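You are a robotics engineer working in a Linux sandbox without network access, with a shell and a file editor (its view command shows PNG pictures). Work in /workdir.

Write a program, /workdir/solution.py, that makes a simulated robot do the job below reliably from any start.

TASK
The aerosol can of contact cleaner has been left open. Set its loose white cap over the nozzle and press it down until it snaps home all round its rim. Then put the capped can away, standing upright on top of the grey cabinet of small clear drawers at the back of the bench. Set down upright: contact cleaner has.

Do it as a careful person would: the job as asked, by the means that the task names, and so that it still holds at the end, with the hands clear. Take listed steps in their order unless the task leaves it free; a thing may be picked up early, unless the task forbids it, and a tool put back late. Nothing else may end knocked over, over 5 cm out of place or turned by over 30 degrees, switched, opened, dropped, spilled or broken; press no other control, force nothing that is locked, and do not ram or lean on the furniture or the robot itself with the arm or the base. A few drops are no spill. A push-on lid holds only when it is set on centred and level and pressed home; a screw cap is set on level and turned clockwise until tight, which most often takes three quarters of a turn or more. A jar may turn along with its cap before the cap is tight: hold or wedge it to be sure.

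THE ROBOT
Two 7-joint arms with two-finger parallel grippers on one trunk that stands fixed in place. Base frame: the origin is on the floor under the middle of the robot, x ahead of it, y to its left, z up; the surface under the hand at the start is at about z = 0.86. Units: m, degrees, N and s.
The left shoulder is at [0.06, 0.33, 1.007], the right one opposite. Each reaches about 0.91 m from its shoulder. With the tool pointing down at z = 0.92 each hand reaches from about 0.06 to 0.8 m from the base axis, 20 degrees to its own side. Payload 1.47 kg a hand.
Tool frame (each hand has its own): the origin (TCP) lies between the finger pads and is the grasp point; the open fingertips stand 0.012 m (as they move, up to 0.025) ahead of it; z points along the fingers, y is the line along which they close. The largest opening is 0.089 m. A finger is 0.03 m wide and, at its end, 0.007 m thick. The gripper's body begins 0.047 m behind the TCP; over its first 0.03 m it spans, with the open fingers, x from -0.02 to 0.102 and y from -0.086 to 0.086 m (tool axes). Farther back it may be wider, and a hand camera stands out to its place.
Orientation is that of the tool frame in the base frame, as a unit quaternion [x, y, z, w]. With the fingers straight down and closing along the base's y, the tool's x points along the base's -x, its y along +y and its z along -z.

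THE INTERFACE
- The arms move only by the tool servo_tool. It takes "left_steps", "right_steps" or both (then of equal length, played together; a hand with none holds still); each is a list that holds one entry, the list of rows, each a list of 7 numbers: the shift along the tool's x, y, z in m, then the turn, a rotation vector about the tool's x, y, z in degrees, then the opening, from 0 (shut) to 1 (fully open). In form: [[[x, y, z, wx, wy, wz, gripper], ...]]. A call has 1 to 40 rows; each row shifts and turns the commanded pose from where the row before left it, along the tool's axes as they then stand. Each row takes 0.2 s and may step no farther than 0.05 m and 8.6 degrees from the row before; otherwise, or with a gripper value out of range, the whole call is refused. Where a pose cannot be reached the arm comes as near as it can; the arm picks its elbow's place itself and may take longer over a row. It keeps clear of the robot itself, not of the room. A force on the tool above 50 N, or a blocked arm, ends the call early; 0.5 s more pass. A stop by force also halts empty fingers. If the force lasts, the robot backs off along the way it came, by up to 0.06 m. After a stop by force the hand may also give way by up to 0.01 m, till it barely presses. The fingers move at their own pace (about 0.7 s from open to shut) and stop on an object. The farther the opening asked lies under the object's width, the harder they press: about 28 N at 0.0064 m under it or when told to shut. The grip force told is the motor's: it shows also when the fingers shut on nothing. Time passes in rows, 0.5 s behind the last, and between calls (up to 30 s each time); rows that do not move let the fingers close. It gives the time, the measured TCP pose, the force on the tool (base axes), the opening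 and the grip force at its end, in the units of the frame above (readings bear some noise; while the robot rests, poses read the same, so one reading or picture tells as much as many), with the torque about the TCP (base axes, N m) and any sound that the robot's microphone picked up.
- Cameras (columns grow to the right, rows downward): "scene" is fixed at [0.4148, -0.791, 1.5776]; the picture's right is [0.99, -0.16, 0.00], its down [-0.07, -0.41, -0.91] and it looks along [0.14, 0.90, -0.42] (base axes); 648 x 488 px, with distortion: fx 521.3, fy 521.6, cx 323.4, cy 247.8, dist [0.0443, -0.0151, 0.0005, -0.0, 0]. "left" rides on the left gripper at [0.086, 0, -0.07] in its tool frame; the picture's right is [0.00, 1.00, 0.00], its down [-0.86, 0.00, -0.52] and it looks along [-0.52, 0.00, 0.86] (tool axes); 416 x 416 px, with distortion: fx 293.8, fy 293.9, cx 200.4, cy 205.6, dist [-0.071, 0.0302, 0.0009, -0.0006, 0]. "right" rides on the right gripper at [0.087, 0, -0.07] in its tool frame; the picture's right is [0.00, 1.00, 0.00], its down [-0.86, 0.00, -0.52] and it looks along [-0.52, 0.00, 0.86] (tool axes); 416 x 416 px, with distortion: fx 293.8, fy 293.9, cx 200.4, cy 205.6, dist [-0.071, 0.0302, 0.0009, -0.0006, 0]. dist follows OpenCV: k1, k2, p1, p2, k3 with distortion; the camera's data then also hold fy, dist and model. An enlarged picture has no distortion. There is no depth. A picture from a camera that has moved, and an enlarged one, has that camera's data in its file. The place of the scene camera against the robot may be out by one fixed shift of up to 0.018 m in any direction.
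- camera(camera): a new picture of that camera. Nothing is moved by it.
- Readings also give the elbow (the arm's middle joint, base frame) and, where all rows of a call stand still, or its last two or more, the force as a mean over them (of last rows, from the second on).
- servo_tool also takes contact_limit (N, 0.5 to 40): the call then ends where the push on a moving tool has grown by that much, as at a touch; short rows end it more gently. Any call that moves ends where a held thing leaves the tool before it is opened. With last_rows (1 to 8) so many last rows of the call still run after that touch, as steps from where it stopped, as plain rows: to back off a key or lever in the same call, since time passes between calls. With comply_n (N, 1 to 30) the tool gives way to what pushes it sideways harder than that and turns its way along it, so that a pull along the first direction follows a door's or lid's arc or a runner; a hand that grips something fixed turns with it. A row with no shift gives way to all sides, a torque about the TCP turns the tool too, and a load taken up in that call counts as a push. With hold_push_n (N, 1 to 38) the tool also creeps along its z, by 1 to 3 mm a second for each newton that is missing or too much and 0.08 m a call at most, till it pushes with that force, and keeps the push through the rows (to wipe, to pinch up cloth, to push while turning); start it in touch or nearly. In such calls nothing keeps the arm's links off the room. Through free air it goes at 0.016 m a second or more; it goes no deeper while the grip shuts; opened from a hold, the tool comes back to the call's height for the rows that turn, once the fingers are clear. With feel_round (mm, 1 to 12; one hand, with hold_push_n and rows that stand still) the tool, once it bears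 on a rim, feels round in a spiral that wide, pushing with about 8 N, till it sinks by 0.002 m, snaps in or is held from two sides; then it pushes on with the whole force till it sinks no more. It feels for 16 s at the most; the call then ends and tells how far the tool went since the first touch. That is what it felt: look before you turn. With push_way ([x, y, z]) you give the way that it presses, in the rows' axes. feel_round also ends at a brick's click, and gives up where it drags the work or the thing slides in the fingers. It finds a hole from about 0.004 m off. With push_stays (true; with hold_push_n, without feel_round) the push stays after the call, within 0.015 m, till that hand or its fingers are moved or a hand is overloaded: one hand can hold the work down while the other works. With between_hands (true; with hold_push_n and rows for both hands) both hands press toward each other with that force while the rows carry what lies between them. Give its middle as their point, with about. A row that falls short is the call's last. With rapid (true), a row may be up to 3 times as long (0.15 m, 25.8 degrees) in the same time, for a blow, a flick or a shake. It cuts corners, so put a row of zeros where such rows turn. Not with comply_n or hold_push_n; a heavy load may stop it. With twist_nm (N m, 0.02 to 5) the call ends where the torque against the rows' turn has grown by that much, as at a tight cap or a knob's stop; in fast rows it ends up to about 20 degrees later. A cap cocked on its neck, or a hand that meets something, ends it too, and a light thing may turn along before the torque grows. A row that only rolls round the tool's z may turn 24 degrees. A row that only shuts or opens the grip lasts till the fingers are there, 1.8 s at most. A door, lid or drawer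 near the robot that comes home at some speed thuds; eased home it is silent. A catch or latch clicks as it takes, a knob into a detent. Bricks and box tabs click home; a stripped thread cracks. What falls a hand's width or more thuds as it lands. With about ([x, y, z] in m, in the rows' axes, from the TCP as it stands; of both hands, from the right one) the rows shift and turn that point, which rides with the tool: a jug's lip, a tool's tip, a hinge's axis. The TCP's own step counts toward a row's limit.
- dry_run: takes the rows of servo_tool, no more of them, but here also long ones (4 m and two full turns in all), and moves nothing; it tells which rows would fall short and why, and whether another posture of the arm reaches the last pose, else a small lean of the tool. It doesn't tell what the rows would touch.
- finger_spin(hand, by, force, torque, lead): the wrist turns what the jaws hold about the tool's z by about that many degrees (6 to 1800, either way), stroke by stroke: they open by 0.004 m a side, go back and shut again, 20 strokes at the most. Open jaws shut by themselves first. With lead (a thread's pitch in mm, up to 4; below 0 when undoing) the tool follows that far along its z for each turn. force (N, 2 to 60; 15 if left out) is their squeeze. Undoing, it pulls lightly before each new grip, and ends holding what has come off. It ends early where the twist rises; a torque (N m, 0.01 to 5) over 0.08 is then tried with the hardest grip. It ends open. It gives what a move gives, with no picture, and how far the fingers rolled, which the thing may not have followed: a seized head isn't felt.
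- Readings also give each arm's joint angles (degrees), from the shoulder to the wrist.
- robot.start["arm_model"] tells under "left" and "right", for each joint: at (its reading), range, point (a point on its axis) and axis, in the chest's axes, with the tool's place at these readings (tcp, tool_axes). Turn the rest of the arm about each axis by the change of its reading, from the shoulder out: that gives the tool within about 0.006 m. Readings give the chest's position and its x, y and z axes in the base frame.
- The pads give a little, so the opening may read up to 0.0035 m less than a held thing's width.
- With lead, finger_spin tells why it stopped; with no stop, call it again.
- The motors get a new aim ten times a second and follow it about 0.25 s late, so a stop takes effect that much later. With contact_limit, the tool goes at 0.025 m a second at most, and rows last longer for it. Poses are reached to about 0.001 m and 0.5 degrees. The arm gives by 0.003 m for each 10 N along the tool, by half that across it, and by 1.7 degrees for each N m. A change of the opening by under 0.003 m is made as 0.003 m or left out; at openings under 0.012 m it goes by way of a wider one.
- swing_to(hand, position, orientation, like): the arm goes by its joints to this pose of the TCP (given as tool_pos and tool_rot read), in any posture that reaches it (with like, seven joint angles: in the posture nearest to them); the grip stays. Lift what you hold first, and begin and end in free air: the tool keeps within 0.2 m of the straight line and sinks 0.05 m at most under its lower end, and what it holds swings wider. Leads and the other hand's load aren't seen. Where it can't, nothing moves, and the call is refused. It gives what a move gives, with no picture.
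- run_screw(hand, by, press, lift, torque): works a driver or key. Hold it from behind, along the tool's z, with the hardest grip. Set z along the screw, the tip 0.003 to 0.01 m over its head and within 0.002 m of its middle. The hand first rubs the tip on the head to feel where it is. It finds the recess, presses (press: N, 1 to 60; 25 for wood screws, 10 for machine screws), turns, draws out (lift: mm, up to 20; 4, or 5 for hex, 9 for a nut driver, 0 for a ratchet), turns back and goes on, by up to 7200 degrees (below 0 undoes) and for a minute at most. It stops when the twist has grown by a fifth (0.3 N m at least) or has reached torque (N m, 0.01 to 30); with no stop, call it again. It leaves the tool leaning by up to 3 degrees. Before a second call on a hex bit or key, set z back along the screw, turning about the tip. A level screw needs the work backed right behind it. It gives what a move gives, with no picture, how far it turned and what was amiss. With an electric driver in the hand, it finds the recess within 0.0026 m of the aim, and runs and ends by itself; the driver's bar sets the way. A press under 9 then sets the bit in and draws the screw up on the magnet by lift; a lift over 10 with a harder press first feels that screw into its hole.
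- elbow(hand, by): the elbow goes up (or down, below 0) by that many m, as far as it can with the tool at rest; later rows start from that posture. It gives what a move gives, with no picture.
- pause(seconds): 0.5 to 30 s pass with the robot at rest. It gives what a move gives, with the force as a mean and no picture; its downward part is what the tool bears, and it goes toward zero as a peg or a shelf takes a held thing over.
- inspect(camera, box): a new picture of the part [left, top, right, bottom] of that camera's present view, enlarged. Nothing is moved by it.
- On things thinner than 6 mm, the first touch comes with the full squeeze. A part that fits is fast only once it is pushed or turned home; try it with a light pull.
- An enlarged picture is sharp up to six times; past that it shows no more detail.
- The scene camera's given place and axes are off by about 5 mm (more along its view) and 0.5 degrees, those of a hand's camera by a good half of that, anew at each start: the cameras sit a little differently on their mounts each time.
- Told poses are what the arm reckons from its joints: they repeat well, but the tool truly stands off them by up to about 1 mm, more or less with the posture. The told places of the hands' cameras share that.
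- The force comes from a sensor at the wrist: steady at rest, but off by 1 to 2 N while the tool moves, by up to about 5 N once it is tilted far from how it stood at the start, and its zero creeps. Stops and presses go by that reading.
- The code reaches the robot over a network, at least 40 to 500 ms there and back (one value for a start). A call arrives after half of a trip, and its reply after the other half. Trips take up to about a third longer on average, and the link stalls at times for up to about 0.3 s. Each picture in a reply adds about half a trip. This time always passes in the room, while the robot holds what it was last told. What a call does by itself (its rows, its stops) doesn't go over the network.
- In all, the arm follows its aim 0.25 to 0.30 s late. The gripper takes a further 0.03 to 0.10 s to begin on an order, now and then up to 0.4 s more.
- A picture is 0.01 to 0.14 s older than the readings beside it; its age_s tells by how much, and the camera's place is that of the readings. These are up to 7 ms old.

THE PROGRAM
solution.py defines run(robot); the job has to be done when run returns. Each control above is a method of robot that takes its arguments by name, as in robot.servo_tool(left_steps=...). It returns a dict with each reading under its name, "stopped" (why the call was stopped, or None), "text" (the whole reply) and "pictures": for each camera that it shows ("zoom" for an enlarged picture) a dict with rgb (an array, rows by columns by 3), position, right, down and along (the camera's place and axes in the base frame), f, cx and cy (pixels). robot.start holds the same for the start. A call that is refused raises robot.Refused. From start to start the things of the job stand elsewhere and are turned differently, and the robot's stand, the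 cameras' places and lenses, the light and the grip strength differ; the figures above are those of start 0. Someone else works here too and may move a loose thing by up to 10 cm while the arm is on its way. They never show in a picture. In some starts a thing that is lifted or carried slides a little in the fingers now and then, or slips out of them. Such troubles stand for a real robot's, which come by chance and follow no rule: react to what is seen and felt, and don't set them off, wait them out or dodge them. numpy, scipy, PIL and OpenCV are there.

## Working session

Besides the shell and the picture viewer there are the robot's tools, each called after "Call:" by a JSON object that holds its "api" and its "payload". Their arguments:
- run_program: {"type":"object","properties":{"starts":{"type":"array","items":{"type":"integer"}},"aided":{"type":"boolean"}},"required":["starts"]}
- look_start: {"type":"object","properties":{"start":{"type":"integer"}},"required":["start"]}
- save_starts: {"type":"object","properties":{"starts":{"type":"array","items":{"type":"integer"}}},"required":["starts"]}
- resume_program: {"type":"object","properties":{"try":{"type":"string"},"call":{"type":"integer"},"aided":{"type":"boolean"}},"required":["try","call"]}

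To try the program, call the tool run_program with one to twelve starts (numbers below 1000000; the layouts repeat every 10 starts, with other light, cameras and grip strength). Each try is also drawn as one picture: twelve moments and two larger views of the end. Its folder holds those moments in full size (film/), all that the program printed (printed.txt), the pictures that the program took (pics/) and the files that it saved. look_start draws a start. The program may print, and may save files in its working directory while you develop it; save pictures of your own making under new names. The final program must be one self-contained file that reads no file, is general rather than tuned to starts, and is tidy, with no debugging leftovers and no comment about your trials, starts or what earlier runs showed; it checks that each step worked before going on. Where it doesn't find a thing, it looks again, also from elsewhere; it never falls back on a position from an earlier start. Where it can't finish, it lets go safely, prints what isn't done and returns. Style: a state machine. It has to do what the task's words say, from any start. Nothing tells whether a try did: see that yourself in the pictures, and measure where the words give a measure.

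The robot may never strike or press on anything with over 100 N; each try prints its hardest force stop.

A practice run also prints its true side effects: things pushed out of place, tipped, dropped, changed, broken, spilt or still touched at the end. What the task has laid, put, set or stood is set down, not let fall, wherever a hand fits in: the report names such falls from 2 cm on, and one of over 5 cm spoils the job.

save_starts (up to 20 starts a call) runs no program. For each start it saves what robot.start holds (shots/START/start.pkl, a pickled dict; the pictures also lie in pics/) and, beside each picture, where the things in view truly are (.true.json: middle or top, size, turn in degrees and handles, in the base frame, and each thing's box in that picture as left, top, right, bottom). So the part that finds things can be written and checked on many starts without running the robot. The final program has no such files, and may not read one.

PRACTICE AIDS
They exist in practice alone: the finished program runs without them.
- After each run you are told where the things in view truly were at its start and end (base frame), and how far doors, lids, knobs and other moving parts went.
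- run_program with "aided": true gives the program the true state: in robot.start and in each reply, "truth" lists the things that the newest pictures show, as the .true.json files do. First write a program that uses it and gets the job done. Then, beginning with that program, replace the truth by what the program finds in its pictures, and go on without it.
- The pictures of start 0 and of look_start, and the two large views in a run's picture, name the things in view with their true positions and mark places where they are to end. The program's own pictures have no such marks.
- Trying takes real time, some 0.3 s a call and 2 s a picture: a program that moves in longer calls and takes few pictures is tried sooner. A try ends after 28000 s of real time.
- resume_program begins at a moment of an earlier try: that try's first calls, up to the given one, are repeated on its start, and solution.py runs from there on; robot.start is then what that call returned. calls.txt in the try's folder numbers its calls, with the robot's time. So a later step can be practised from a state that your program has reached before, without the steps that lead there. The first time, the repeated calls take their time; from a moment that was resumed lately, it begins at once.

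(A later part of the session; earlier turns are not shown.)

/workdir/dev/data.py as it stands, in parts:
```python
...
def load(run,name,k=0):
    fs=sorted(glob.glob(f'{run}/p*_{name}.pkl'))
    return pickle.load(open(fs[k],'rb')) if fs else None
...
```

```bash
cd /workdir; ls runs/012_start27; cut -c1-210 runs/012_start27/log.txt | head -150
```

```text
calls.txt
film
film.png
log.txt
p01_survey.pkl
p02_survey.pkl
p03_take-cap.pkl
p04_take-cap.pkl
p05_take-cap.pkl
p06_survey.pkl
p07_survey.pkl
p08_turn-cap.pkl
p09_turn-cap.pkl
p10_survey.pkl
p11_survey.pkl
p12_take-cap.pkl
p13_take-cap.pkl
p14_take-cap.pkl
p15_seat-cap.pkl
p16_seat-cap.pkl
p17_seat-cap.pkl
p18_survey.pkl
p19_survey.pkl
p20_take-cap.pkl
p21_take-cap.pkl
p22_take-cap.pkl
p23_seat-cap.pkl
p24_seat-cap.pkl
p25_seat-cap.pkl
p26_survey.pkl
p27_survey.pkl
p28_take-cap.pkl
p29_take-cap.pkl
p30_take-cap.pkl
p31_survey.pkl
p32_survey.pkl
p33_take-cap.pkl
p34_take-cap.pkl
p35_take-cap.pkl
p36_seat-cap.pkl
p37_seat-cap.pkl
p38_seat-cap.pkl
p39_survey.pkl
p40_survey.pkl
p41_take-cap.pkl
p42_take-cap.pkl
p43_take-cap.pkl
p44_seat-cap.pkl
p45_seat-cap.pkl
p46_seat-cap.pkl
p47_survey.pkl
p48_survey.pkl
p49_take-cap.pkl
p50_take-cap.pkl
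p51_take-cap.pkl
p52_seat-cap.pkl
p53_seat-cap.pkl
p54_seat-cap.pkl
p55_survey.pkl
p56_survey.pkl
p57_survey.pkl
p58_survey.pkl
p59_survey.pkl
p60_survey.pkl
p61_survey.pkl
p62_survey.pkl
p63_survey.pkl
p64_survey.pkl
p65_survey.pkl
p66_survey.pkl
p67_survey.pkl
p68_survey.pkl
p69_survey.pkl
p70_survey.pkl
p71_survey.pkl
p72_survey.pkl
p73_survey.pkl
p74_survey.pkl
p75_survey.pkl
p76_survey.pkl
p77_survey.pkl
p78_survey.pkl
p79_survey.pkl
p80_survey.pkl
p81_survey.pkl
p82_survey.pkl
p83_survey.pkl
p84_survey.pkl
p85_survey.pkl
p86_survey.pkl
p87_survey.pkl
p88_survey.pkl
p89_survey.pkl
p90_survey.pkl
p91_survey.pkl
p92_survey.pkl
p93_survey.pkl
p94_survey.pkl
pics
printed.txt
solution.py
== prepare
 5s swing l [0.2196 0.3996 1.2402] F=[-0.1, 0.0, -0.6] w=0.0887 g=0.1 q=[-22 -44  -9 106  10 119  88] 
== survey
 12s swing r [ 0.2904 -0.08    1.3104] F=[0.1, -0.1, 0.0] w=0.0887 g=0.0 q=[  22    2   22   52    5  132 -142] 
 pic1 ('lid', [0.29, -0.07, 0.883], 0) ('con', [0.257, 0.133, 0.941], 0)
 pic2 ('lid', [0.29, -0.07, 0.883], 0) ('con', [0.257, 0.133, 0.941], 0)
  see open 2 [0.2542 0.1345 0.86  ] [0. 0. 1.] [0.59, 0.44, 0.31, 0.3] 0.9s
  see capped 2 [0.2536 0.1336 0.86  ] [0. 0. 1.] [0.48, 0.42, 0.35, 0.25] 0.6s
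  see cap 2 [ 0.287  -0.0691  0.86  ] [0. 0. 1.] [0.76, 0.6, 0.4, 0.37] 0.3s
== take_cap
 18s servo r [ 0.2868 -0.0687  1.1   ] F=[0.1, 0.2, 0.0] w=0.0887 g=0.2 q=[  3 -32  33 119  17  89 -38] 
 pic3 ('lid', [0.29, -0.07, 0.883], 0) ('con', [0.257, 0.133, 0.941], 0)
  see cap 1 [ 0.294  -0.0676  0.86  ] [0. 0. 1.] [0.81, 0.39, 0.31] 0.2s
 22s servo r [ 0.2871 -0.0693  1.0996] F=[0.0, 0.2, -0.1] w=0.0887 g=0.1 q=[  28  -27   16  120    7   86 -138] 
 pic4 ('lid', [0.29, -0.07, 0.883], 0) ('con', [0.257, 0.133, 0.941], 0)
  see cap 1 [ 0.2863 -0.0674  0.86  ] [0. 0. 1.] [0.84, 0.52, 0.34] 0.1s
  over [ 0.2898 -0.0704  0.86  ] 0.82
 24s servo r [ 0.2899 -0.0704  0.9691] F=[0.1, 0.3, -0.1] w=0.0887 g=0.1 q=[  28  -25   18  140    9   64 -139] 
 pic5 ('lid', [0.29, -0.07, 0.883], 0) ('con', [0.257, 0.133, 0.941], 0)
  see cap 1 [ 0.2895 -0.0702  0.86  ] [0. 0. 1.] [0.71, 0.19, 0.17] 0.1s
 25s servo r [ 0.2899 -0.0704  0.9696] F=[0.2, 0.3, 0.1] w=0.0887 g=0.1 q=[  28  -26   18  140    9   64 -139] 
 30s servo r [ 0.2895 -0.0696  0.8874] F=[0.0, 0.4, 0.1] w=0.0887 g=0.1 q=[  28  -19   20  149    8   49 -138] 
 32s servo r [ 0.2896 -0.0694  0.8886] F=[-0.5, -0.4, 2.9] w=0.0621 g=12.0 q=[  28  -19   20  149    8   49 -138] 
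 34s servo r [ 0.2896 -0.0699  1.1193] F=[0.1, 0.4, -0.2] w=0.0615 g=11.0 q=[  27  -26   16  116    7   89 -138] 
== seat_cap
 36s servo r [0.2725 0.0284 1.1297] F=[-0.2, 0.1, -0.1] w=0.0592 g=0.3 q=[ 23 -13  32 102   7  90 -83] STOP heard: thud
!! seat_cap: the held thing slipped out of the fingers
== stand_back
 37s servo r [0.2723 0.0282 1.13  ] F=[-0.2, 0.1, -0.3] w=0.0884 g=0.0 q=[ 23 -13  32 102   7  90 -83] 
 38s servo r [0.2727 0.0272 1.1997] F=[0.2, -0.1, -0.2] w=0.0884 g=0.0 q=[ 23  -8  32  85   4 101 -81] 
== survey
 40s swing r [ 0.2906 -0.0805  1.3097] F=[0.0, 0.1, -0.2] w=0.0884 g=0.1 q=[  20    2   25   52    5  132 -142] 
 pic6 ('lid', [0.344, -0.074, 0.892], 90) ('con', [0.257, 0.133, 0.941], 0)
 pic7 ('lid', [0.344, -0.074, 0.892], 90) ('con', [0.257, 0.133, 0.941], 0)
  see open 2 [0.2573 0.1328 0.86  ] [0. 0. 1.] [0.67, 0.46, 0.34, 0.31] 0.9s
  see capped 2 [0.2569 0.1323 0.86  ] [0. 0. 1.] [0.45, 0.42, 0.27, 0.26] 0.6s
  see cap 2 [ 0.6407 -0.1854  0.86  ] [0. 0. 1.] [0.4, 0.37, 0.37, 0.33] 0.4s
  see cap 2 [ 0.3342 -0.0943  0.8936] [0.42 0.91 0.  ] [0.68, 0.68, 0.41, 0.34, 0.32, 0.27] 1.2s
== turn_cap
 47s swing r [ 0.3458 -0.0689  1.1201] F=[-0.1, -0.1, 0.1] w=0.0884 g=0.1 q=[ 48 -17  -5 109  -1  88 -22] 
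 pic8 ('lid', [0.344, -0.074, 0.892], 90) ('con', [0.257, 0.133, 0.941], 0)
 48s servo r [ 0.3729 -0.0816  1.0697] F=[0.2, 0.2, 0.1] w=0.0884 g=0.0 q=[ 46 -16  -7 116  -2  79 -25] 
 pic9 ('lid', [0.344, -0.074, 0.892], 90) ('con', [0.257, 0.133, 0.941], 0)
  see cap 2 [ 0.3347 -0.0929  0.8939] [0.43 0.9  0.  ] [0.84, 0.45, 0.32] 0.2s
 50s servo r [ 0.3465 -0.0673  1.0263] F=[-0.1, 0.0, 0.0] w=0.0884 g=0.0 q=[ 49   7  -1  98  -8 104 -16] 
 57s servo r [ 0.3464 -0.0666  0.8948] F=[0.1, 0.0, 0.0] w=0.0884 g=0.1 q=[ 48  13   0 113  -8  84 -14] 
 59s servo r [ 0.3465 -0.0666  0.8961] F=[0.2, 0.3, 0.5] w=0.0612 g=10.0 q=[ 48  13   0 113  -8  84 -14] 
 62s servo r [ 0.3467 -0.0664  1.0987] F=[0.0, -0.2, -0.3] w=0.0589 g=0.0 q=[ 47   8   1  85  -9 116 -18] STOP heard: thud
!! turn_cap: the held thing slipped out of the fingers
== stand_back
 63s servo r [ 0.3467 -0.0665  1.0987] F=[-0.1, -0.1, -0.1] w=0.0887 g=0.1 q=[ 47   8   1  85  -9 116 -18] 
 64s servo r [ 0.347  -0.0666  1.2   ] F=[-0.1, 0.0, 0.0] w=0.0887 g=0.1 q=[ 47  17   2  55 -11 136 -21] 
== survey
 68s swing r [ 0.2895 -0.0806  1.3096] F=[-0.1, 0.0, 0.1] w=0.0887 g=0.0 q=[  32    1   12   53    6  132 -143] 
 pic10 ('lid', [0.299, -0.155, 0.883], 180) ('con', [0.257, 0.133, 0.941], 0)
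 pic11 ('lid', [0.299, -0.155, 0.883], 180) ('con', [0.257, 0.133, 0.941], 0)
  see open 2 [0.2576 0.1329 0.86  ] [0. 0. 1.] [0.68, 0.46, 0.38, 0.3] 1.0s
  see capped 2 [0.2573 0.1323 0.86  ] [0. 0. 1.] [0.45, 0.4, 0.32, 0.27] 0.7s
  see cap 2 [ 0.2986 -0.1585  0.86  ] [0. 0. 1.] [0.72, 0.69, 0.39, 0.37] 0.4s
  see cap 2 [ 0.2929 -0.1267  0.8926] [ 0.18 -0.98  0.  ] [0.44, 0.43, 0.41, 0.39, 0.31, 0.31] 2.1s
== take_cap
 76s servo r [ 0.2991 -0.159   1.0996] F=[-0.2, -0.1, 0.0] w=0.0887 g=0.0 q=[  9 -38  18 126  11  90 -47] 
 pic12 ('lid', [0.299, -0.155, 0.883], 180) ('con', [0.257, 0.133, 0.941], 0)
  see cap 1 [ 0.297  -0.1569  0.86  ] [0. 0. 1.] [0.77, 0.44, 0.34] 0.3s
 80s servo r [ 0.2984 -0.158   1.0999] F=[0.0, 0.3, 0.0] w=0.0887 g=0.0 q=[  37  -35   -1  127    0   88 -144] 
 pic13 ('lid', [0.299, -0.155, 0.883], 180) ('con', [0.257, 0.133, 0.941], 0)
  see cap 1 [ 0.2983 -0.1557  0.86  ] [0. 0. 1.] [0.76, 0.53, 0.33] 0.2s
  over [ 0.2975 -0.156   0.86  ] 0.75
 82s servo r [ 0.297  -0.1564  0.97  ] F=[0.0, 0.1, 0.2] w=0.0887 g=0.0 q=[  38  -36   -2  148   -1   68 -143] 
 pic14 ('lid', [0.299, -0.155, 0.883], 180) ('con', [0.257, 0.133, 0.941], 0)
  see cap 1 [ 0.2994 -0.1552  0.86  ] [0. 0. 1.] [0.76, 0.27, 0.2] 0.1s
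 82s servo r [ 0.2999 -0.1553  0.9701] F=[-0.1, 0.0, -0.1] w=0.0887 g=0.1 q=[  38  -35   -2  148   -1   67 -143] 
 87s servo r [ 0.2993 -0.1555  0.8878] F=[-0.2, 0.0, -0.2] w=0.0887 g=0.3 q=[  38  -29   -2  158   -1   51 -143] 
 90s servo r [ 0.2992 -0.1555  0.8878] F=[-0.2, 0.0, -0.3] w=0.0615 g=10.5 q=[  38  -29   -2  158   -1   51 -143] 
 92s servo r [ 0.2996 -0.1556  1.1198] F=[0.0, 0.2, -0.2] w=0.0612 g=9.0 q=[  38  -34   -1  122   -1   92 -143] 
== seat_cap
 95s servo r [0.2574 0.1332 1.1401] F=[0.1, 0.0, -0.3] w=0.0612 g=8.9 q=[ 38   9  33  79  -5  93 -20] 
 pic15 ('lid', [0.258, 0.136, 1.135], 179) ('con', [0.257, 0.133, 0.941], 0)
  see open 1 [0.2571 0.133  0.86  ] [0. 0. 1.] [0.69, 0.22, 0.19] 0.3s
 99s servo r [0.2573 0.1331 1.1397] F=[-0.2, -0.1, -0.2] w=0.0612 g=10.0 q=[  32    9   39   80   -6   93 -109] 
 pic16 ('lid', [0.255, 0.133, 1.135], 179) ('con', [0.257, 0.133, 0.941], 0)
  see open 1 [0.2568 0.1329 0.86  ] [0. 0. 1.] [0.72, 0.27, 0.23] 0.3s
  over [0.257  0.1327 0.86  ] 0.7
 pic17 ('lid', [0.255, 0.133, 1.135], 179) ('con', [0.257, 0.133, 0.941], 0)
  see cap 1 [0.2588 0.1335 1.112 ] [0. 0. 1.] [0.61] 0.0s
 101s servo r [0.2571 0.1328 1.0733] F=[-0.2, -0.1, 0.3] w=0.0612 g=9.2 q=[  31    6   38   94   -4   81 -110] 
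 103s servo r [0.2574 0.133  1.0494] F=[0.1, -0.1, 0.6] w=0.0612 g=9.6 q=[  30    6   38   98   -4   77 -110] STOP
!! seat_cap: the cap did not settle on the can's rim
== put_back
 104s servo r [0.2573 0.1325 1.1387] F=[0.0, 0.3, -0.5] w=0.0612 g=9.3 q=[  32    9   39   80   -5   93 -109] 
 107s servo r [ 0.2992 -0.1552  1.1397] F=[0.0, 0.4, -0.1] w=0.0612 g=9.4 q=[  22  -34    9  118    5   95 -150] 
 108s servo r [ 0.2987 -0.1549  0.9879] F=[-0.2, 0.0, 0.0] w=0.0612 g=9.4 q=[  23  -37   11  145    7   71 -150] 
 114s servo r [ 0.2997 -0.1552  0.8958] F=[0.1, 0.2, 0.0] w=0.0612 g=9.8 q=[  22  -30   14  157    8   53 -151] STOP
== stand_back
 116s servo r [ 0.2997 -0.1551  0.8958] F=[-0.1, 0.3, 0.0] w=0.0887 g=0.1 q=[  22  -30   14  157    8   53 -151] 
 118s servo r [ 0.2984 -0.1554  1.0158] F=[-0.1, -0.1, -0.3] w=0.0887 g=0.1 q=[  23  -37   10  141    6   76 -150] 
 119s servo r [ 0.2986 -0.1556  1.1997] F=[0.1, -0.1, 0.0] w=0.0887 g=0.0 q=[  22  -29    8  105    4  104 -149] 
== survey
 121s swing r [ 0.29   -0.08    1.3096] F=[0.1, 0.1, -0.5] w=0.0887 g=0.1 q=[  28    2   16   52    5  132 -142] 
 pic18 ('lid', [0.298, -0.155, 0.883], 180) ('con', [0.257, 0.133, 0.941], 0)
 pic19 ('lid', [0.298, -0.155, 0.883], 180) ('con', [0.257, 0.133, 0.941], 0)
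  see open 2 [0.2572 0.1327 0.86  ] [0. 0. 1.] [0.67, 0.45, 0.35, 0.32] 0.9s
  see capped 2 [0.2566 0.1324 0.86  ] [0. 0. 1.] [0.45, 0.41, 0.33, 0.27] 0.7s
  see cap 2 [ 0.2964 -0.1578  0.86  ] [0. 0. 1.] [0.71, 0.48, 0.38, 0.37] 0.6s
  see cap 2 [ 0.2982 -0.1702  0.8926] [-0.11  0.99  0.  ] [0.42, 0.41, 0.39, 0.33, 0.32, 0.28] 2.1s
== take_cap
 129s servo r [ 0.2967 -0.1574  1.1002] F=[0.0, -0.1, 0.2] w=0.0887 g=0.1 q=[  4 -39  21 126  13  91 -50] 
 pic20 ('lid', [0.298, -0.155, 0.883], 180) ('con', [0.257, 0.133, 0.941], 0)
  see cap 1 [ 0.2958 -0.156   0.86  ] [0. 0. 1.] [0.78, 0.45, 0.34] 0.2s
 133s servo r [ 0.2963 -0.1571  1.0997] F=[-0.2, -0.1, 0.1] w=0.0887 g=0.0 q=[  34  -36    2  127    1   89 -145] 
 pic21 ('lid', [0.298, -0.155, 0.883], 180) ('con', [0.257, 0.133, 0.941], 0)
  see cap 1 [ 0.2969 -0.1551  0.86  ] [0. 0. 1.] [0.75, 0.55, 0.33] 0.3s
  over [ 0.2963 -0.1555  0.86  ] 0.74
 135s servo r [ 0.2968 -0.1555  0.9704] F=[-0.5, 0.2, 0.2] w=0.0887 g=0.0 q=[  33  -36    3  148    2   68 -145] 
 pic22 ('lid', [0.298, -0.155, 0.883], 180) ('con', [0.257, 0.133, 0.941], 0)
  see cap 1 [ 0.2981 -0.1552  0.86  ] [0. 0. 1.] [0.75, 0.24, 0.2] 0.1s
 136s servo r [ 0.2984 -0.1546  0.9698] F=[-0.3, 0.0, -0.1] w=0.0887 g=0.1 q=[  33  -35    2  148    2   67 -145] 
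 141s servo r [ 0.2984 -0.1546  0.888 ] F=[-0.3, -0.1, 0.2] w=0.0887 g=0.1 q=[  34  -29    2  158    2   51 -145] 
 143s servo r [ 0.2984 -0.1545  0.8881] F=[-0.3, 0.0, 0.2] w=0.0615 g=8.4 q=[  34  -29    2  158    2   51 -145] 
 145s servo r [ 0.2976 -0.1547  1.1203] F=[0.0, 0.1, -0.1] w=0.0615 g=8.6 q=[  34  -34    2  122    1   92 -145] 
== seat_cap
 148s servo r [0.2571 0.1336 1.1395] F=[-0.5, 0.1, 0.1] w=0.0615 g=8.2 q=[ 34   9  38  80  -5  93 -19] 
 pic23 ('lid', [0.257, 0.135, 1.13], 179) ('con', [0.257, 0.133, 0.941], 0)
  see open 1 [0.257 0.133 0.86 ] [0. 0. 1.] [0.69, 0.24, 0.2] 0.3s
 152s servo r [0.2572 0.1332 1.14  ] F=[-0.4, 0.1, -0.1] w=0.0615 g=9.0 q=[  28   10   44   80   -7   93 -108] 
 pic24 ('lid', [0.256, 0.133, 1.131], 179) ('con', [0.257, 0.133, 0.941], 0)
  see open 1 [0.2569 0.1326 0.86  ] [0. 0. 1.] [0.71, 0.24, 0.21] 0.5s
  over [0.257  0.1328 0.86  ] 0.69
 pic25 ('lid', [0.256, 0.133, 1.131], 179) ('con', [0.257, 0.133, 0.941], 0)
  see cap 1 [0.2591 0.1336 1.1084] [0. 0. 1.] [0.53] 0.0s
 153s servo r [0.2572 0.1334 1.0767] F=[-0.4, 0.0, 0.2] w=0.0615 g=8.0 q=[  26    6   44   93   -4   82 -110] 
 156s servo r [0.2573 0.1331 1.0538] F=[-0.4, 0.1, 0.7] w=0.0615 g=8.9 q=[  26    6   44   97   -4   78 -110] STOP
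!! seat_cap: the cap did not settle on the can's rim
== put_back
 157s servo r [0.2574 0.1334 1.1398] F=[-0.5, 0.0, 0.1] w=0.0615 g=8.3 q=[  28   10   44   80   -7   93 -108] 
 160s servo r [ 0.2982 -0.1552  1.1391] F=[-0.4, 0.1, 0.2] w=0.0615 g=8.7 q=[  16  -34   13  118    7   95 -152] 
 161s servo r [ 0.2983 -0.1549  0.9879] F=[-0.1, -0.2, 0.2] w=0.0615 g=8.5 q=[  18  -37   15  145   10   72 -153] 
 167s servo r [ 0.2986 -0.1545  0.8921] F=[-0.5, 0.4, 0.2] w=0.0615 g=8.4 q=[  18  -31   19  157   12   53 -153] STOP
== stand_back
 168s servo r [ 0.2986 -0.1544  0.8921] F=[-0.4, 0.5, 0.0] w=0.0887 g=0.0 q=[  18  -31   19  157   12   53 -153] 
 170s servo r [ 0.2979 -0.1551  1.0124] F=[-0.1, 0.1, 0.2] w=0.0887 g=0.0 q=[  17  -38   15  141   10   76 -153] 
 172s servo r [ 0.2975 -0.1548  1.2002] F=[-0.2, -0.1, -0.4] w=0.0887 g=0.1 q=[  16  -30   12  105    6  104 -151] 
== survey
 174s swing r [ 0.2905 -0.0799  1.3098] F=[0.4, 0.1, 0.6] w=0.0887 g=0.1 q=[  31    2   13   52    5  133 -142] 
 pic26 ('lid', [0.298, -0.154, 0.883], 180) ('con', [0.257, 0.133, 0.941], 0)
 pic27 ('lid', [0.298, -0.154, 0.883], 180) ('con', [0.257, 0.133, 0.941], 0)
  see open 2 [0.2568 0.133  0.86  ] [0. 0. 1.] [0.67, 0.45, 0.33, 0.33] 1.5s
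  see capped 2 [0.2562 0.1325 0.86  ] [0. 0. 1.] [0.45, 0.41, 0.27, 0.25] 1.2s
  see cap 2 [ 0.296  -0.1568  0.86  ] [0. 0. 1.] [0.72, 0.46, 0.4, 0.38] 0.4s
  see cap 2 [ 0.298  -0.1702  0.8925] [-0.09  1.    0.  ] [0.44, 0.41, 0.33, 0.33, 0.31, 0.3] 1.2s
```

```bash
cd /workdir; grep -n -E "^==|^!!|heard|pic.*lid" runs/012_start27/log.txt | cut -c1-150 | sed -n 60,190p; cat runs/012_start27/printed.txt | head -30
```

```text
169:== stand_back
172:== survey
174: pic31 ('lid', [0.232, -0.066, 0.883], 180) ('con', [0.257, 0.133, 0.941], 0)
175: pic32 ('lid', [0.232, -0.066, 0.883], 180) ('con', [0.257, 0.133, 0.941], 0)
179:== take_cap
181: pic33 ('lid', [0.232, -0.066, 0.883], 180) ('con', [0.257, 0.133, 0.941], 0)
184: pic34 ('lid', [0.232, -0.066, 0.883], 180) ('con', [0.257, 0.133, 0.941], 0)
188: pic35 ('lid', [0.232, -0.066, 0.883], 180) ('con', [0.257, 0.133, 0.941], 0)
194:== seat_cap
196: pic36 ('lid', [0.257, 0.137, 1.121], 177) ('con', [0.257, 0.133, 0.941], 0)
199: pic37 ('lid', [0.253, 0.133, 1.118], 178) ('con', [0.257, 0.133, 0.941], 0)
202: pic38 ('lid', [0.253, 0.133, 1.118], 178) ('con', [0.257, 0.133, 0.941], 0)
204:!! seat_cap: the cap has slid too far in the fingers
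205:== put_back
207: 236s servo r [ 0.234  -0.059   1.1398] F=[-0.2, 0.2, 0.1] w=0.0583 g=0.0 q=[  30  -31   18  115   10   94 -134] STOP heard: thud
208:!! put_back: the held thing slipped out of the fingers
209:== stand_back
212:== survey
214: pic39 ('lid', [0.234, -0.018, 0.883], 180) ('con', [0.257, 0.133, 0.941], 0)
215: pic40 ('lid', [0.234, -0.018, 0.883], 180) ('con', [0.257, 0.133, 0.941], 0)
220:== take_cap
222: pic41 ('lid', [0.234, -0.018, 0.883], 180) ('con', [0.257, 0.133, 0.941], 0)
225: pic42 ('lid', [0.234, -0.018, 0.883], 180) ('con', [0.257, 0.133, 0.941], 0)
229: pic43 ('lid', [0.234, -0.018, 0.883], 180) ('con', [0.257, 0.133, 0.941], 0)
235:== seat_cap
237: pic44 ('lid', [0.256, 0.135, 1.134], 180) ('con', [0.257, 0.133, 0.941], 0)
240: pic45 ('lid', [0.255, 0.133, 1.13], 178) ('con', [0.257, 0.133, 0.941], 0)
243: pic46 ('lid', [0.255, 0.133, 1.13], 178) ('con', [0.257, 0.133, 0.941], 0)
247:!! seat_cap: the cap did not settle on the can's rim
248:== put_back
253:== stand_back
257:== survey
259: pic47 ('lid', [0.235, -0.017, 0.883], 180) ('con', [0.257, 0.133, 0.941], 0)
260: pic48 ('lid', [0.235, -0.017, 0.883], 180) ('con', [0.257, 0.133, 0.941], 0)
265:== take_cap
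267: pic49 ('lid', [0.235, -0.017, 0.883], 180) ('con', [0.257, 0.133, 0.941], 0)
270: pic50 ('lid', [0.235, -0.017, 0.883], 180) ('con', [0.257, 0.133, 0.941], 0)
274: pic51 ('lid', [0.235, -0.017, 0.883], 180) ('con', [0.257, 0.133, 0.941], 0)
280:== seat_cap
282: pic52 ('lid', [0.256, 0.134, 1.131], 178) ('con', [0.257, 0.133, 0.941], 0)
285: pic53 ('lid', [0.255, 0.132, 1.131], 178) ('con', [0.257, 0.133, 0.941], 0)
288: pic54 ('lid', [0.255, 0.132, 1.131], 178) ('con', [0.257, 0.133, 0.941], 0)
292:!! seat_cap: the cap did not settle on the can's rim
293:== put_back
296: 330s servo r [ 0.235  -0.0169  1.0622] F=[-0.2, -0.3, -0.2] w=0.0583 g=0.0 q=[  34  -25   22  124    9   80 -128] STOP heard: thud
297:!! put_back: the held thing slipped out of the fingers
298:== stand_back
302:== survey
304: pic55 ('lid', [0.002, 0.01, 0.763], 180) ('con', [0.257, 0.133, 0.941], 0)
305: pic56 ('lid', [0.002, 0.01, 0.763], 180) ('con', [0.257, 0.133, 0.941], 0)
311: pic57 ('lid', [0.002, 0.01, 0.763], 180) ('con', [0.257, 0.133, 0.941], 0)
312: pic58 ('lid', [0.002, 0.01, 0.763], 180) ('con', [0.257, 0.133, 0.941], 0)
318: pic59 ('lid', [0.002, 0.01, 0.763], 180) ('con', [0.257, 0.133, 0.941], 0)
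319: pic60 ('lid', [0.002, 0.01, 0.763], 180) ('con', [0.257, 0.133, 0.941], 0)
325: pic61 ('lid', [0.002, 0.01, 0.763], 180) ('con', [0.257, 0.133, 0.941], 0)
326: pic62 ('lid', [0.002, 0.01, 0.763], 180) ('con', [0.257, 0.133, 0.941], 0)
331:!! survey: the cap is nowhere to be seen
332:== stand_back
335:== survey
337: pic63 ('lid', [0.002, 0.01, 0.763], 180) ('con', [0.257, 0.133, 0.941], 0)
338: pic64 ('lid', [0.002, 0.01, 0.763], 180) ('con', [0.257, 0.133, 0.941], 0)
344: pic65 ('lid', [0.002, 0.01, 0.763], 180) ('con', [0.257, 0.133, 0.941], 0)
345: pic66 ('lid', [0.002, 0.01, 0.763], 180) ('con', [0.257, 0.133, 0.941], 0)
351: pic67 ('lid', [0.002, 0.01, 0.763], 180) ('con', [0.257, 0.133, 0.941], 0)
352: pic68 ('lid', [0.002, 0.01, 0.763], 180) ('con', [0.257, 0.133, 0.941], 0)
358: pic69 ('lid', [0.002, 0.01, 0.763], 180) ('con', [0.257, 0.133, 0.941], 0)
359: pic70 ('lid', [0.002, 0.01, 0.763], 180) ('con', [0.257, 0.133, 0.941], 0)
364:!! survey: the cap is nowhere to be seen
365:== stand_back
368:== survey
370: pic71 ('lid', [0.002, 0.01, 0.763], 180) ('con', [0.257, 0.133, 0.941], 0)
371: pic72 ('lid', [0.002, 0.01, 0.763], 180) ('con', [0.257, 0.133, 0.941], 0)
377: pic73 ('lid', [0.002, 0.01, 0.763], 180) ('con', [0.257, 0.133, 0.941], 0)
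378: pic74 ('lid', [0.002, 0.01, 0.763], 180) ('con', [0.257, 0.133, 0.941], 0)
384: pic75 ('lid', [0.002, 0.01, 0.763], 180) ('con', [0.257, 0.133, 0.941], 0)
385: pic76 ('lid', [0.002, 0.01, 0.763], 180) ('con', [0.257, 0.133, 0.941], 0)
391: pic77 ('lid', [0.002, 0.01, 0.763], 180) ('con', [0.257, 0.133, 0.941], 0)
392: pic78 ('lid', [0.002, 0.01, 0.763], 180) ('con', [0.257, 0.133, 0.941], 0)
397:!! survey: the cap is nowhere to be seen
398:== stand_back
401:== survey
403: pic79 ('lid', [0.002, 0.01, 0.763], 180) ('con', [0.257, 0.133, 0.941], 0)
404: pic80 ('lid', [0.002, 0.01, 0.763], 180) ('con', [0.257, 0.133, 0.941], 0)
410: pic81 ('lid', [0.002, 0.01, 0.763], 180) ('con', [0.257, 0.133, 0.941], 0)
411: pic82 ('lid', [0.002, 0.01, 0.763], 180) ('con', [0.257, 0.133, 0.941], 0)
417: pic83 ('lid', [0.002, 0.01, 0.763], 180) ('con', [0.257, 0.133, 0.941], 0)
418: pic84 ('lid', [0.002, 0.01, 0.763], 180) ('con', [0.257, 0.133, 0.941], 0)
424: pic85 ('lid', [0.002, 0.01, 0.763], 180) ('con', [0.257, 0.133, 0.941], 0)
425: pic86 ('lid', [0.002, 0.01, 0.763], 180) ('con', [0.257, 0.133, 0.941], 0)
430:!! survey: the cap is nowhere to be seen
431:== stand_back
434:== survey
436: pic87 ('lid', [0.002, 0.01, 0.763], 180) ('con', [0.257, 0.133, 0.941], 0)
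437: pic88 ('lid', [0.002, 0.01, 0.763], 180) ('con', [0.257, 0.133, 0.941], 0)
443: pic89 ('lid', [0.002, 0.01, 0.763], 180) ('con', [0.257, 0.133, 0.941], 0)
444: pic90 ('lid', [0.002, 0.01, 0.763], 180) ('con', [0.257, 0.133, 0.941], 0)
450: pic91 ('lid', [0.002, 0.01, 0.763], 180) ('con', [0.257, 0.133, 0.941], 0)
451: pic92 ('lid', [0.002, 0.01, 0.763], 180) ('con', [0.257, 0.133, 0.941], 0)
457: pic93 ('lid', [0.002, 0.01, 0.763], 180) ('con', [0.257, 0.133, 0.941], 0)
458: pic94 ('lid', [0.002, 0.01, 0.763], 180) ('con', [0.257, 0.133, 0.941], 0)
463:!! survey: the cap is nowhere to be seen
464:== stand_back
467:!! Not done: the cap is not pressed home on the can.
468:!! Not done: the can does not stand on the cabinet.
FAULT can
seat_cap: the held thing slipped out of the fingers
turn_cap: the held thing slipped out of the fingers
seat_cap: the cap did not settle on the can's rim
seat_cap: the cap did not settle on the can's rim
seat_cap: the held thing slipped out of the fingers
seat_cap: the cap has slid too far in the fingers
put_back: the held thing slipped out of the fingers
seat_cap: the cap did not settle on the can's rim
seat_cap: the cap did not settle on the can's rim
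put_back: the held thing slipped out of the fingers
survey: the cap is nowhere to be seen
survey: the cap is nowhere to be seen
survey: the cap is nowhere to be seen
survey: the cap is nowhere to be seen
survey: the cap is nowhere to be seen
Not done: the cap is not pressed home on the can.
Not done: the can does not stand on the cabinet.
```

```bash
cd /workdir; cat dev/t1.py dev/t2.py dev/data.py dev/mont.py dev/kin.py; cut -c1-200 runs/012_start30/log.txt | sed -n 1,110p
```

```text
from data import *
from vision import *
import time
def view(D,cam,m,shrink=1):
    v=View(cam,D['pic'],m,shrink); s=D['state']
    if cam!='scene': cover_fingers(v,np.array(s[cam+'_tool_pos']),Rotation.from_quat(s[cam+'_tool_rot']).as_matrix(),s[cam+'_width'])
    v.raw=cv2.resize(D['pic']['rgb'],v.clear.shape[::-1],interpolation=cv2.INTER_AREA); return v
def draw(v,*ss,z=1):
    im=cv2.resize(v.raw[:,:,::-1].copy(),None,fx=z,fy=z,interpolation=cv2.INTER_CUBIC); m=cv2.resize(v.clear,None,fx=z,fy=z,interpolation=cv2.INTER_NEAREST); im[m==0]=im[m==0]//2+np.array([60,0,0],np.uint8)
    for s in ss:
        _,px,_,sh=traced(v,s.shape,s.foot[None],s.axis[None],48)
        for q in px[0][sh[0]]: cv2.circle(im,tuple(np.round((q+0.5)*z-0.5).astype(int)),1 if z>1 else 0,(0,255,0),-1)
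    return im
FLAT=freedom(0.02*np.eye(3)[:2])
def peaks(sc,P,n,sep):
    out=[]; sc=sc.copy()
    for _ in range(n):
        i=np.argmax(sc); out.append(i); sc[np.linalg.norm(P-P[i],axis=1)<sep]=-1
    return out
if __name__=='__main__':
  for r in RUNS:
    m=Mounts(); A,L=load(r,'surveyA'),load(r,'surveyL'); vs=[view(A,'right',m),view(L,'left',m)]
    X,Y=np.meshgrid(np.arange(0.12,0.62,0.006),np.arange(-0.4,0.4,0.006)); P=np.c_[X.ravel(),Y.ravel(),0.86+0*X.ravel()]; U=np.tile(UP,(len(P),1))
    o=r[-2:]; t=time.time()
    for sh,n in((CAP,'lid'),(OPEN_CAN,CANN),(CAPPED_CAN,CANN)):
        sc=rate(vs,sh,P,U); tr=np.array(A['truth'][n]['centre'])[:2]
        o+=' ||'
        for i in peaks(sc,P,2,0.03):
            s=fit(vs,sh,P[i],UP,FLAT); o+=f' {sc[i]:.2f}/{s.score:.2f} d={np.linalg.norm(s.foot[:2]-tr)*1000:.0f}'
    print(o,f'{time.time()-t:.1f}s')
from t1 import *
def tool(D): s=D['state']; return np.array(s['right_tool_pos']),Rotation.from_quat(s['right_tool_rot']).as_matrix()
def foot(D,n): t=D['truth'][n]; return np.r_[t['centre'][:2],t['foot_top_z'][0]]
def e(s,f,k=2): return ','.join(f'{x:4.1f}' for x in (s.foot-f)[:k]*1000)+f'/{s.score:.2f}'
a=np.linspace(0,6.28,24); ring=np.c_[np.cos(a),np.sin(a),0*a]*0.034
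if __name__=='__main__':
  for r in RUNS:
    m=Mounts(); D={n:load(r,n) for n in 'surveyA capA capB capC caplift canA canB canC seated pressed sideA sideB canheld canlift canfront cabL cabR check done'.split()}
    V={n:view(d,'left' if n=='cabL' else 'right',m) for n,d in D.items() if d}
    cap=foot(D['capA'],'lid'); can=foot(D['capA'],CANN); o=r[-2:]; off=np.array([0.0071,0.0043,0])
    s=find_standing([V['capB']],CAP,cap+off,(.12,.12),.003)[0]; o+=' raw '+e(s,cap)
    s=fit([V[n] for n in('surveyA','capA','capB')],CAP,s.foot,UP,FLAT,reaches=(16,12,8,6,4,3,2,2),calibrate=True); o+=' cal '+e(s,cap)
    s=find_standing([V['capC']],CAP,cap+off,(.015,.015),.0015)[0]; o+=' C '+e(s,cap)
    if D['canB']:
        for n in('canA','canB'):
            p,R=tool(D[n]); V[n].cover(np.r_[p+ring-[0,0,0.029],p+ring+[0,0,0.02]])
            s=find_standing([V[n]],OPEN_CAN,can+off,(.12,.12),.0025)[0]; o+=f' {n} '+e(s,can)
        s=fit([V['canA'],V['canB']],OPEN_CAN,s.foot,UP,FLAT,calibrate=True); o+=' AB '+e(s,can)
        for n in('seated','sideA','sideB'):
            s=find_standing([V[n]],CAPPED_CAN,can+off,(.012,.012),.0015,3)[0]; o+=f' {n[-2:]} '+e(s,can)
    print(o)
import pickle,glob,numpy as np
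np.set_printoptions(precision=3,suppress=True,linewidth=200)
CANN='contact cleaner can'
def load(run,name,k=0):
    fs=sorted(glob.glob(f'{run}/p*_{name}.pkl'))
    return pickle.load(open(fs[k],'rb')) if fs else None
def proj(p,P):
    d=P-p['position']; x=d@p['right']/(d@p['along']); y=d@p['down']/(d@p['along'])
    if 'dist' in p:
        k1,k2,p1,p2,k3=p['dist']; r=x*x+y*y; s=1+k1*r+k2*r*r
        x,y=x*s+2*p1*x*y+p2*(r+2*x*x),y*s+p1*(r+2*y*y)+2*p2*x*y
    return np.stack([p['f']*x+p['cx'],p.get('fy',p['f'])*y+p['cy']],-1)
RUNS=sorted(glob.glob('/workdir/runs/010_*'))
import sys,cv2,numpy as np,os
out=sys.argv[1]; cols=int(sys.argv[2]); H=int(sys.argv[3]); ims=[]
for f in sys.argv[4:]:
    im=cv2.imread(f); im=cv2.resize(im,(int(im.shape[1]*H/im.shape[0]),H),interpolation=cv2.INTER_AREA if im.shape[0]>H else cv2.INTER_CUBIC)
    cv2.putText(im,os.path.basename(f)[:-4],(3,14),0,0.45,(0,255,255),1); ims.append(im)
rows=[np.hstack(ims[i:i+cols]) for i in range(0,len(ims),cols)]
W=max(r.shape[1] for r in rows)
cv2.imwrite(out,np.vstack([np.pad(r,((0,0),(0,W-r.shape[1]),(0,0))) for r in rows]))
import numpy as np, pickle
from scipy.spatial.transform import Rotation as Rot
class Arm:
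    def __init__(s, start, hand):
        m=start['arm_model'][hand]
        s.at=np.array(m['at']); s.rng=np.array(m['range']); s.pt=np.array(m['point'])+start['chest position']; s.ax=np.array(m['axis'])
        s.ax/=np.linalg.norm(s.ax,axis=1)[:,None]
        s.tcp=np.array(m['tcp'])+start['chest position']; s.R=Rot.from_matrix(np.array(m['tool_axes']).T).as_matrix()
    def fk(s,q):
        R=np.eye(3); t=np.zeros(3); P=[];A=[]
        Rs=Rot.from_rotvec(s.ax*np.radians(q-s.at)[:,None]).as_matrix()
        for i in range(7):
            P.append(R@s.pt[i]+t); A.append(R@s.ax[i])
            t=t+R@(s.pt[i]-Rs[i]@s.pt[i]); R=R@Rs[i]
        return R@s.tcp+t, R@s.R, np.array(P), np.array(A)
    def ik(s,p,R,q0,it=60):
        q=np.array(q0,float)
        for _ in range(it):
            t,M,P,A=s.fk(q)
            e=np.r_[p-t,0.3*Rot.from_matrix(R@M.T).as_rotvec()]
            if np.linalg.norm(e)<2e-4: return q
            J=np.vstack([np.cross(A,t-P).T,0.3*A.T])
            dq=J.T@np.linalg.solve(J@J.T+1e-4*np.eye(6),e)
            dq*=min(1,0.4/np.abs(dq).max())
            q=np.clip(q+np.degrees(dq),s.rng[:,0]+3,s.rng[:,1]-3)
        return None
def side(yaw,tilt):
    y,t=np.radians(yaw),np.radians(tilt)
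    z=np.array([np.cos(y)*np.cos(t),np.sin(y)*np.cos(t),-np.sin(t)])
    x=np.array([np.cos(y)*np.sin(t),np.sin(y)*np.sin(t),np.cos(t)])
    return np.c_[x,np.cross(z,x),z]
== prepare
 5s swing l [0.2199 0.3998 1.2402] F=[-0.8, -0.6, 0.8] w=0.0887 g=0.1 q=[-23 -44  -9 106  10 119  88] 
== survey
 7s swing r [ 0.2898 -0.0792  1.3099] F=[-0.4, 0.3, -0.1] w=0.0887 g=0.0 q=[  55    2  -12   52    6  133 -143] 
 pic1 ('lid', [0.29, -0.12, 0.883], 0) ('con', [0.374, 0.024, 0.941], 0)
 pic2 ('lid', [0.29, -0.12, 0.883], 0) ('con', [0.374, 0.024, 0.941], 0)
  see open 2 [0.3731 0.025  0.86  ] [0. 0. 1.] [0.65, 0.42, 0.33, 0.31] 0.9s
  see capped 2 [0.3741 0.0246 0.86  ] [0. 0. 1.] [0.45, 0.33, 0.3, 0.28] 0.6s
  see cap 2 [ 0.2889 -0.1192  0.86  ] [0. 0. 1.] [0.82, 0.65, 0.39, 0.39] 0.6s
== take_cap
 14s servo r [ 0.2889 -0.1191  1.0997] F=[-0.2, 0.3, 0.1] w=0.0887 g=0.0 q=[ 35 -32   6 124   3  88 -31] 
 pic3 ('lid', [0.29, -0.12, 0.883], 0) ('con', [0.374, 0.024, 0.941], 0)
  see cap 1 [ 0.2905 -0.1212  0.86  ] [0. 0. 1.] [0.8, 0.19, 0.17] 0.1s
 19s servo r [ 0.2891 -0.1188  1.1   ] F=[-0.1, -0.3, 0.2] w=0.0887 g=0.1 q=[  61  -33  -13  124   -7   88 -130] 
 pic4 ('lid', [0.29, -0.12, 0.883], 0) ('con', [0.374, 0.024, 0.941], 0)
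  see cap 1 [ 0.2903 -0.1189  0.86  ] [0. 0. 1.] [0.81, 0.5, 0.35] 0.1s
  over [ 0.2893 -0.1204  0.86  ] 0.81
 21s servo r [ 0.2894 -0.1204  0.9697] F=[-0.3, -0.4, 0.0] w=0.0887 g=0.0 q=[  60  -33  -15  146   -9   67 -129] 
 pic5 ('lid', [0.29, -0.12, 0.883], 0) ('con', [0.374, 0.024, 0.941], 0)
  see cap 1 [ 0.2899 -0.1201  0.86  ] [0. 0. 1.] [0.63, 0.19, 0.15] 0.1s
 22s servo r [ 0.2903 -0.1203  0.9698] F=[-0.4, -0.3, -0.2] w=0.0887 g=0.1 q=[  60  -33  -15  145   -9   67 -129] 
 28s servo r [ 0.2906 -0.1199  0.8878] F=[0.2, 0.0, 0.1] w=0.0887 g=0.1 q=[  59  -26  -17  155  -10   51 -130] 
 30s servo r [ 0.2905 -0.1199  0.8882] F=[-0.2, -0.3, 0.7] w=0.0621 g=11.8 q=[  59  -26  -17  155  -10   51 -130] 
 32s servo r [ 0.2898 -0.1198  1.119 ] F=[-0.4, -0.5, -0.4] w=0.0621 g=11.7 q=[  61  -32  -13  120   -7   91 -130] 
== seat_cap
 35s servo r [0.3728 0.0256 1.1397] F=[0.3, 0.0, -0.1] w=0.0621 g=12.0 q=[ 51   1  -3  87   0  92 -42] 
 pic6 ('lid', [0.373, 0.027, 1.134], 0) ('con', [0.374, 0.024, 0.941], 0)
  see open 1 [0.3736 0.0232 0.86  ] [0. 0. 1.] [0.69, 0.28, 0.23] 0.3s
 39s servo r [0.3727 0.0255 1.1394] F=[-0.3, -0.5, -0.2] w=0.0621 g=11.4 q=[  49    1    0   88    0   92 -131] 
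 pic7 ('lid', [0.372, 0.026, 1.134], 0) ('con', [0.374, 0.024, 0.941], 0)
  see open 1 [0.3746 0.0235 0.86  ] [0. 0. 1.] [0.57, 0.24, 0.22] 0.3s
  over [0.3739 0.0236 0.86  ] 0.63
 pic8 ('lid', [0.372, 0.026, 1.134], 0) ('con', [0.374, 0.024, 0.941], 0)
  see cap 1 [0.3746 0.0254 1.109 ] [0. 0. 1.] [0.44] 0.0s
 42s servo r [0.3738 0.0232 1.0758] F=[-0.3, -0.3, -0.1] w=0.0621 g=11.7 q=[  48   -1    0  101    0   81 -132] 
 46s servo r [0.3741 0.0241 1.0188] F=[-0.2, -0.5, 1.0] w=0.066 g=28.3 q=[  48   -1    1  110    0   71 -132] STOP
 48s servo r [0.3741 0.0241 1.0188] F=[-0.3, -0.6, 0.5] w=0.0887 g=0.1 q=[  48   -1    1  109    0   71 -132] 
 50s servo r [0.3736 0.0233 1.1392] F=[0.1, -0.3, -0.1] w=0.0887 g=0.2 q=[  47    1    2   88    0   92 -132] 
== press_cap
 53s servo r [0.374  0.0229 1.1395] F=[-0.1, -0.4, 0.2] w=0.0887 g=0.1 q=[ 46   1   3  87   0  92 -42] 
 pic9 ('lid', [0.374, 0.024, 1.014], 0) ('con', [0.374, 0.024, 0.941], 0)
  see capped 1 [0.3737 0.0236 0.86  ] [0. 0. 1.] [0.73, 0.31, 0.25] 0.2s
 57s servo r [0.374  0.023  1.1395] F=[-0.2, -0.5, 0.1] w=0.0887 g=0.0 q=[  44    1    4   88    0   92 -132] 
 pic10 ('lid', [0.374, 0.024, 1.014], 0) ('con', [0.374, 0.024, 0.941], 0)
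  see capped 1 [0.3735 0.0238 0.86  ] [0. 0. 1.] [0.62, 0.21, 0.18] 0.2s
  over [0.3736 0.0236 0.86  ] 0.68
 60s servo r [0.3741 0.023  1.1395] F=[-0.1, -0.4, 0.2] w=0.0 g=19.9 q=[  44    1    4   88    0   92 -132] 
 61s servo r [0.3731 0.0233 1.0808] F=[-0.3, -0.3, 0.2] w=0.0 g=19.7 q=[  44   -1    5  100    0   81 -132] 
 64s servo r [0.3741 0.0238 1.061 ] F=[-0.2, -0.3, 0.5] w=0.0 g=22.4 q=[  43   -1    5  103    0   78 -132] STOP
 66s servo r [0.3743 0.0239 1.0596] F=[-2.2, -3.5, 19.6] w=0.0 g=22.1 q=[  43   -2    5  104    0   77 -132]  heard: snap
 68s servo r [0.3745 0.0241 1.0595] F=[-2.9, -4.3, 23.9] w=0.0 g=22.3 q=[  43   -2    5  104    0   77 -132] 
 70s servo r [0.373  0.0229 1.1097] F=[-0.1, -0.6, -0.1] w=0.0 g=19.8 q=[  43   -1    6   94    0   86 -132] 
 72s servo r [0.3729 0.023  1.1097] F=[-0.2, -0.5, -0.1] w=0.0887 g=0.0 q=[  43   -1    6   94    0   86 -132] 
 74s servo r [0.3723 0.0233 1.1995] F=[-0.2, -0.8, 0.2] w=0.0887 g=0.0 q=[  43    5    6   72    0  103 -131] 
== find_cabinet
 75s swing r [ 0.4502 -0.0204  1.3091] F=[0.3, -0.9, 0.1] w=0.0887 g=0.1 q=[  43   -5    7   77  -25   85 -133] 
 pic11 ('lid', [0.374, 0.024, 1.013], 0) ('con', [0.374, 0.024, 0.941], 0)
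 77s swing r [ 0.4198 -0.1598  1.3195] F=[0.0, -1.0, 0.4] w=0.0887 g=0.0 q=[  50  -32   -9  101  -24   77 -150] 
 pic12 ('lid', [0.374, 0.024, 1.013], 0) ('con', [0.374, 0.024, 0.941], 0)
  see cab 2 [0.8663 0.051  0.8598] [1.   0.01 0.  ] [0.49, 0.45, 0.38] 1.8s
== survey
 81s swing r [ 0.2903 -0.0798  1.3104] F=[-0.1, -0.2, 0.2] w=0.0887 g=0.0 q=[  41    2    3   52    6  132 -143] 
 pic13 ('lid', [0.374, 0.024, 1.013], 0) ('con', [0.374, 0.024, 0.941], 0)
 pic14 ('lid', [0.374, 0.024, 1.013], 0) ('con', [0.374, 0.024, 0.941], 0)
  see open 2 [ 0.4624 -0.4047  0.86  ] [0. 0. 1.] [0.34, 0.31, 0.29, 0.26] 1.5s
  see capped 2 [0.3722 0.0235 0.86  ] [0. 0. 1.] [0.73, 0.46, 0.44, 0.37] 0.6s
== take_can
 86s swing r [ 0.3949 -0.0944  1.2002] F=[-0.3, 0.1, 0.2] w=0.0887 g=0.0 q=[ -13  -17    9  128   82  104 -113] 
 dry every row is in reach
 pic15 ('lid', [0.374, 0.024, 1.013], 0) ('con', [0.374, 0.024, 0.941], 0)
  see capped 1 [0.3753 0.0253 0.86  ] [0. 0. 1.] [0.74, 0.34, 0.2] 0.1s
 89s servo r [ 0.3943 -0.0944  0.995 ] F=[-0.2, 0.1, 0.3] w=0.0887 g=0.0 q=[ -12    2   10  140   77   94 -143] 
 pic16 ('lid', [0.374, 0.024, 1.013], 0) ('con', [0.374, 0.024, 0.941], 0)
  see capped 1 [0.3746 0.0258 0.86  ] [0. 0. 1.] [0.66, 0.46, 0.36] 0.1s
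 97s servo r [0.375  0.0268 0.9546] F=[0.0, 0.1, 0.2] w=0.0887 g=0.0 q=[   0    8   20  140   94   79 -148] 
 99s servo r [0.375  0.0266 0.9548] F=[-0.2, 0.3, 0.5] w=0.0656 g=28.0 q=[   0    8   20  140   94   78 -148] 
 pic17 ('lid', [0.376, 0.025, 1.013], 0) ('con', [0.376, 0.025, 0.941], 0)
 103s servo r [0.3751 0.0265 1.2853] F=[0.0, 0.1, -2.0] w=0.0656 g=27.7 q=[ -3 -20  17 119  91  87 -99] 
== carry_can
 108s servo r [0.3752 0.0264 1.3035] F=[-0.1, 0.0, 0.3] w=0.0 g=20.6 q=[ -2 -20  17 116  91  88 -97] 
!! carry_can: the held thing slipped out of the fingers
== stand_back
 110s servo r [0.3749 0.0264 1.3039] F=[-0.1, -0.1, 0.0] w=0.0887 g=0.0 q=[ -2 -20  17 116  91  88 -97] 
 111s servo r [0.3749 0.0264 1.3039] F=[0.0, 0.1, 0.3] w=0.0887 g=0.1 q=[ -2 -20  17 116  91  88 -97] 
== survey
 114s swing r [ 0.2902 -0.0801  1.3099] F=[0.0, -0.7, -0.1] w=0.0887 g=0.0 q=[  29    2   15   52    5  132 -142] 
 pic18 ('lid', [0.376, 0.025, 1.343], 0) ('con', [0.522, 0.143, 0.9], 94)
 pic19 ('lid', [0.376, 0.025, 1.343], 0) ('con', [0.522, 0.143, 0.9], 94)
  see open 2 [ 0.4609 -0.4026  0.86  ] [0. 0. 1.] [0.33, 0.31, 0.3, 0.3] 1.3s
  see capped 2 [0.4803 0.12   0.86  ] [0. 0. 1.] [0.29, 0.28, 0.26, 0.25] 0.7s
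  see open 2 [0.4562 0.1014 0.8947] [0.81 0.58 0.  ] [0.45, 0.27, 0.26] 0.2s
  see capped 2 [0.456  0.1009 0.8941] [0.81 0.58 0.  ] [0.58, 0.43, 0.31] 0.2s
== stand_can_up
!! stand_can_up: swing_to was refused: it found no way there; nothing moved
== stand_back
 118s servo r [ 0.2901 -0.08    1.3097] F=[-0.1, -0.4, 0.0] w=0.0887 g=0.3 q=[  29    2   15   52    5  132 -142] 
 120s servo r [ 0.2901 -0.08    1.3097] F=[-0.1, -0.4, 0.1] w=0.0887 g=0.0 q=[  29    2   15   52    5  132 -142] 
== survey
 121s swing r [ 0.2901 -0.08    1.3097] F=[-0.1, -0.2, 0.0] w=0.0887 g=0.0 q=[  29    2   15   52    5  132 -142] 
 pic20 ('lid', [0.376, 0.025, 1.343], 0) ('con', [0.522, 0.143, 0.9], 94)
 pic21 ('lid', [0.376, 0.025, 1.343], 0) ('con', [0.522, 0.143, 0.9], 94)
  see open 2 [ 0.4616 -0.4034  0.86  ] [0. 0. 1.] [0.34, 0.31, 0.3, 0.3] 1.6s
  see capped 2 [0.4804 0.1203 0.86  ] [0. 0. 1.] [0.29, 0.28, 0.26, 0.25] 0.6s
  see open 2 [0.4581 0.1035 0.8951] [0.81 0.58 0.  ] [0.43, 0.27, 0.25] 0.2s
  see capped 2 [0.4562 0.1013 0.8941] [0.81 0.58 0.  ] [0.58, 0.37, 0.37] 0.2s
== stand_can_up
!! stand_can_up: swing_to was refused: it found no way there; nothing moved
== stand_back
 125s servo r [ 0.2901 -0.08    1.3097] F=[0.1, -0.5, 0.2] w=0.0887 g=0.1 q=[  29    2   15   52    5  132 -142] 
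 126s servo r [ 0.2901 -0.08    1.3097] F=[-0.3, -0.3, 0.4] w=0.0887 g=0.2 q=[  29    2   15   52    5  132 -142] 
```

```bash
cd /workdir/dev; cat > pk.py <<'E'
import sys,pickle,glob,cv2,numpy as np
out,cols,H=sys.argv[1],int(sys.argv[2]),int(sys.argv[3]); ims=[]; run=None
for a in sys.argv[4:]:
    if not a.isdigit(): run=a; continue
    f=glob.glob(f'/workdir/runs/{run}/p{int(a):02d}_*.pkl')[0]; D=pickle.load(open(f,'rb'))
    im=cv2.resize(D['pic']['rgb'][:,:,::-1].copy(),(H,H),interpolation=cv2.INTER_AREA); cv2.putText(im,f.split('/')[-1][:-4],(3,14),0,0.45,(0,255,255),1); ims.append(im)
while len(ims)%cols: ims.append(ims[0]*0)
cv2.imwrite('/workdir/view/'+out+'.png',np.vstack([np.hstack(ims[i:i+cols]) for i in range(0,len(ims),cols)]))
E
python pk.py a 4 380 012_start27 4 5 8 9 12 13 14 17
```

```text
(no output)
```

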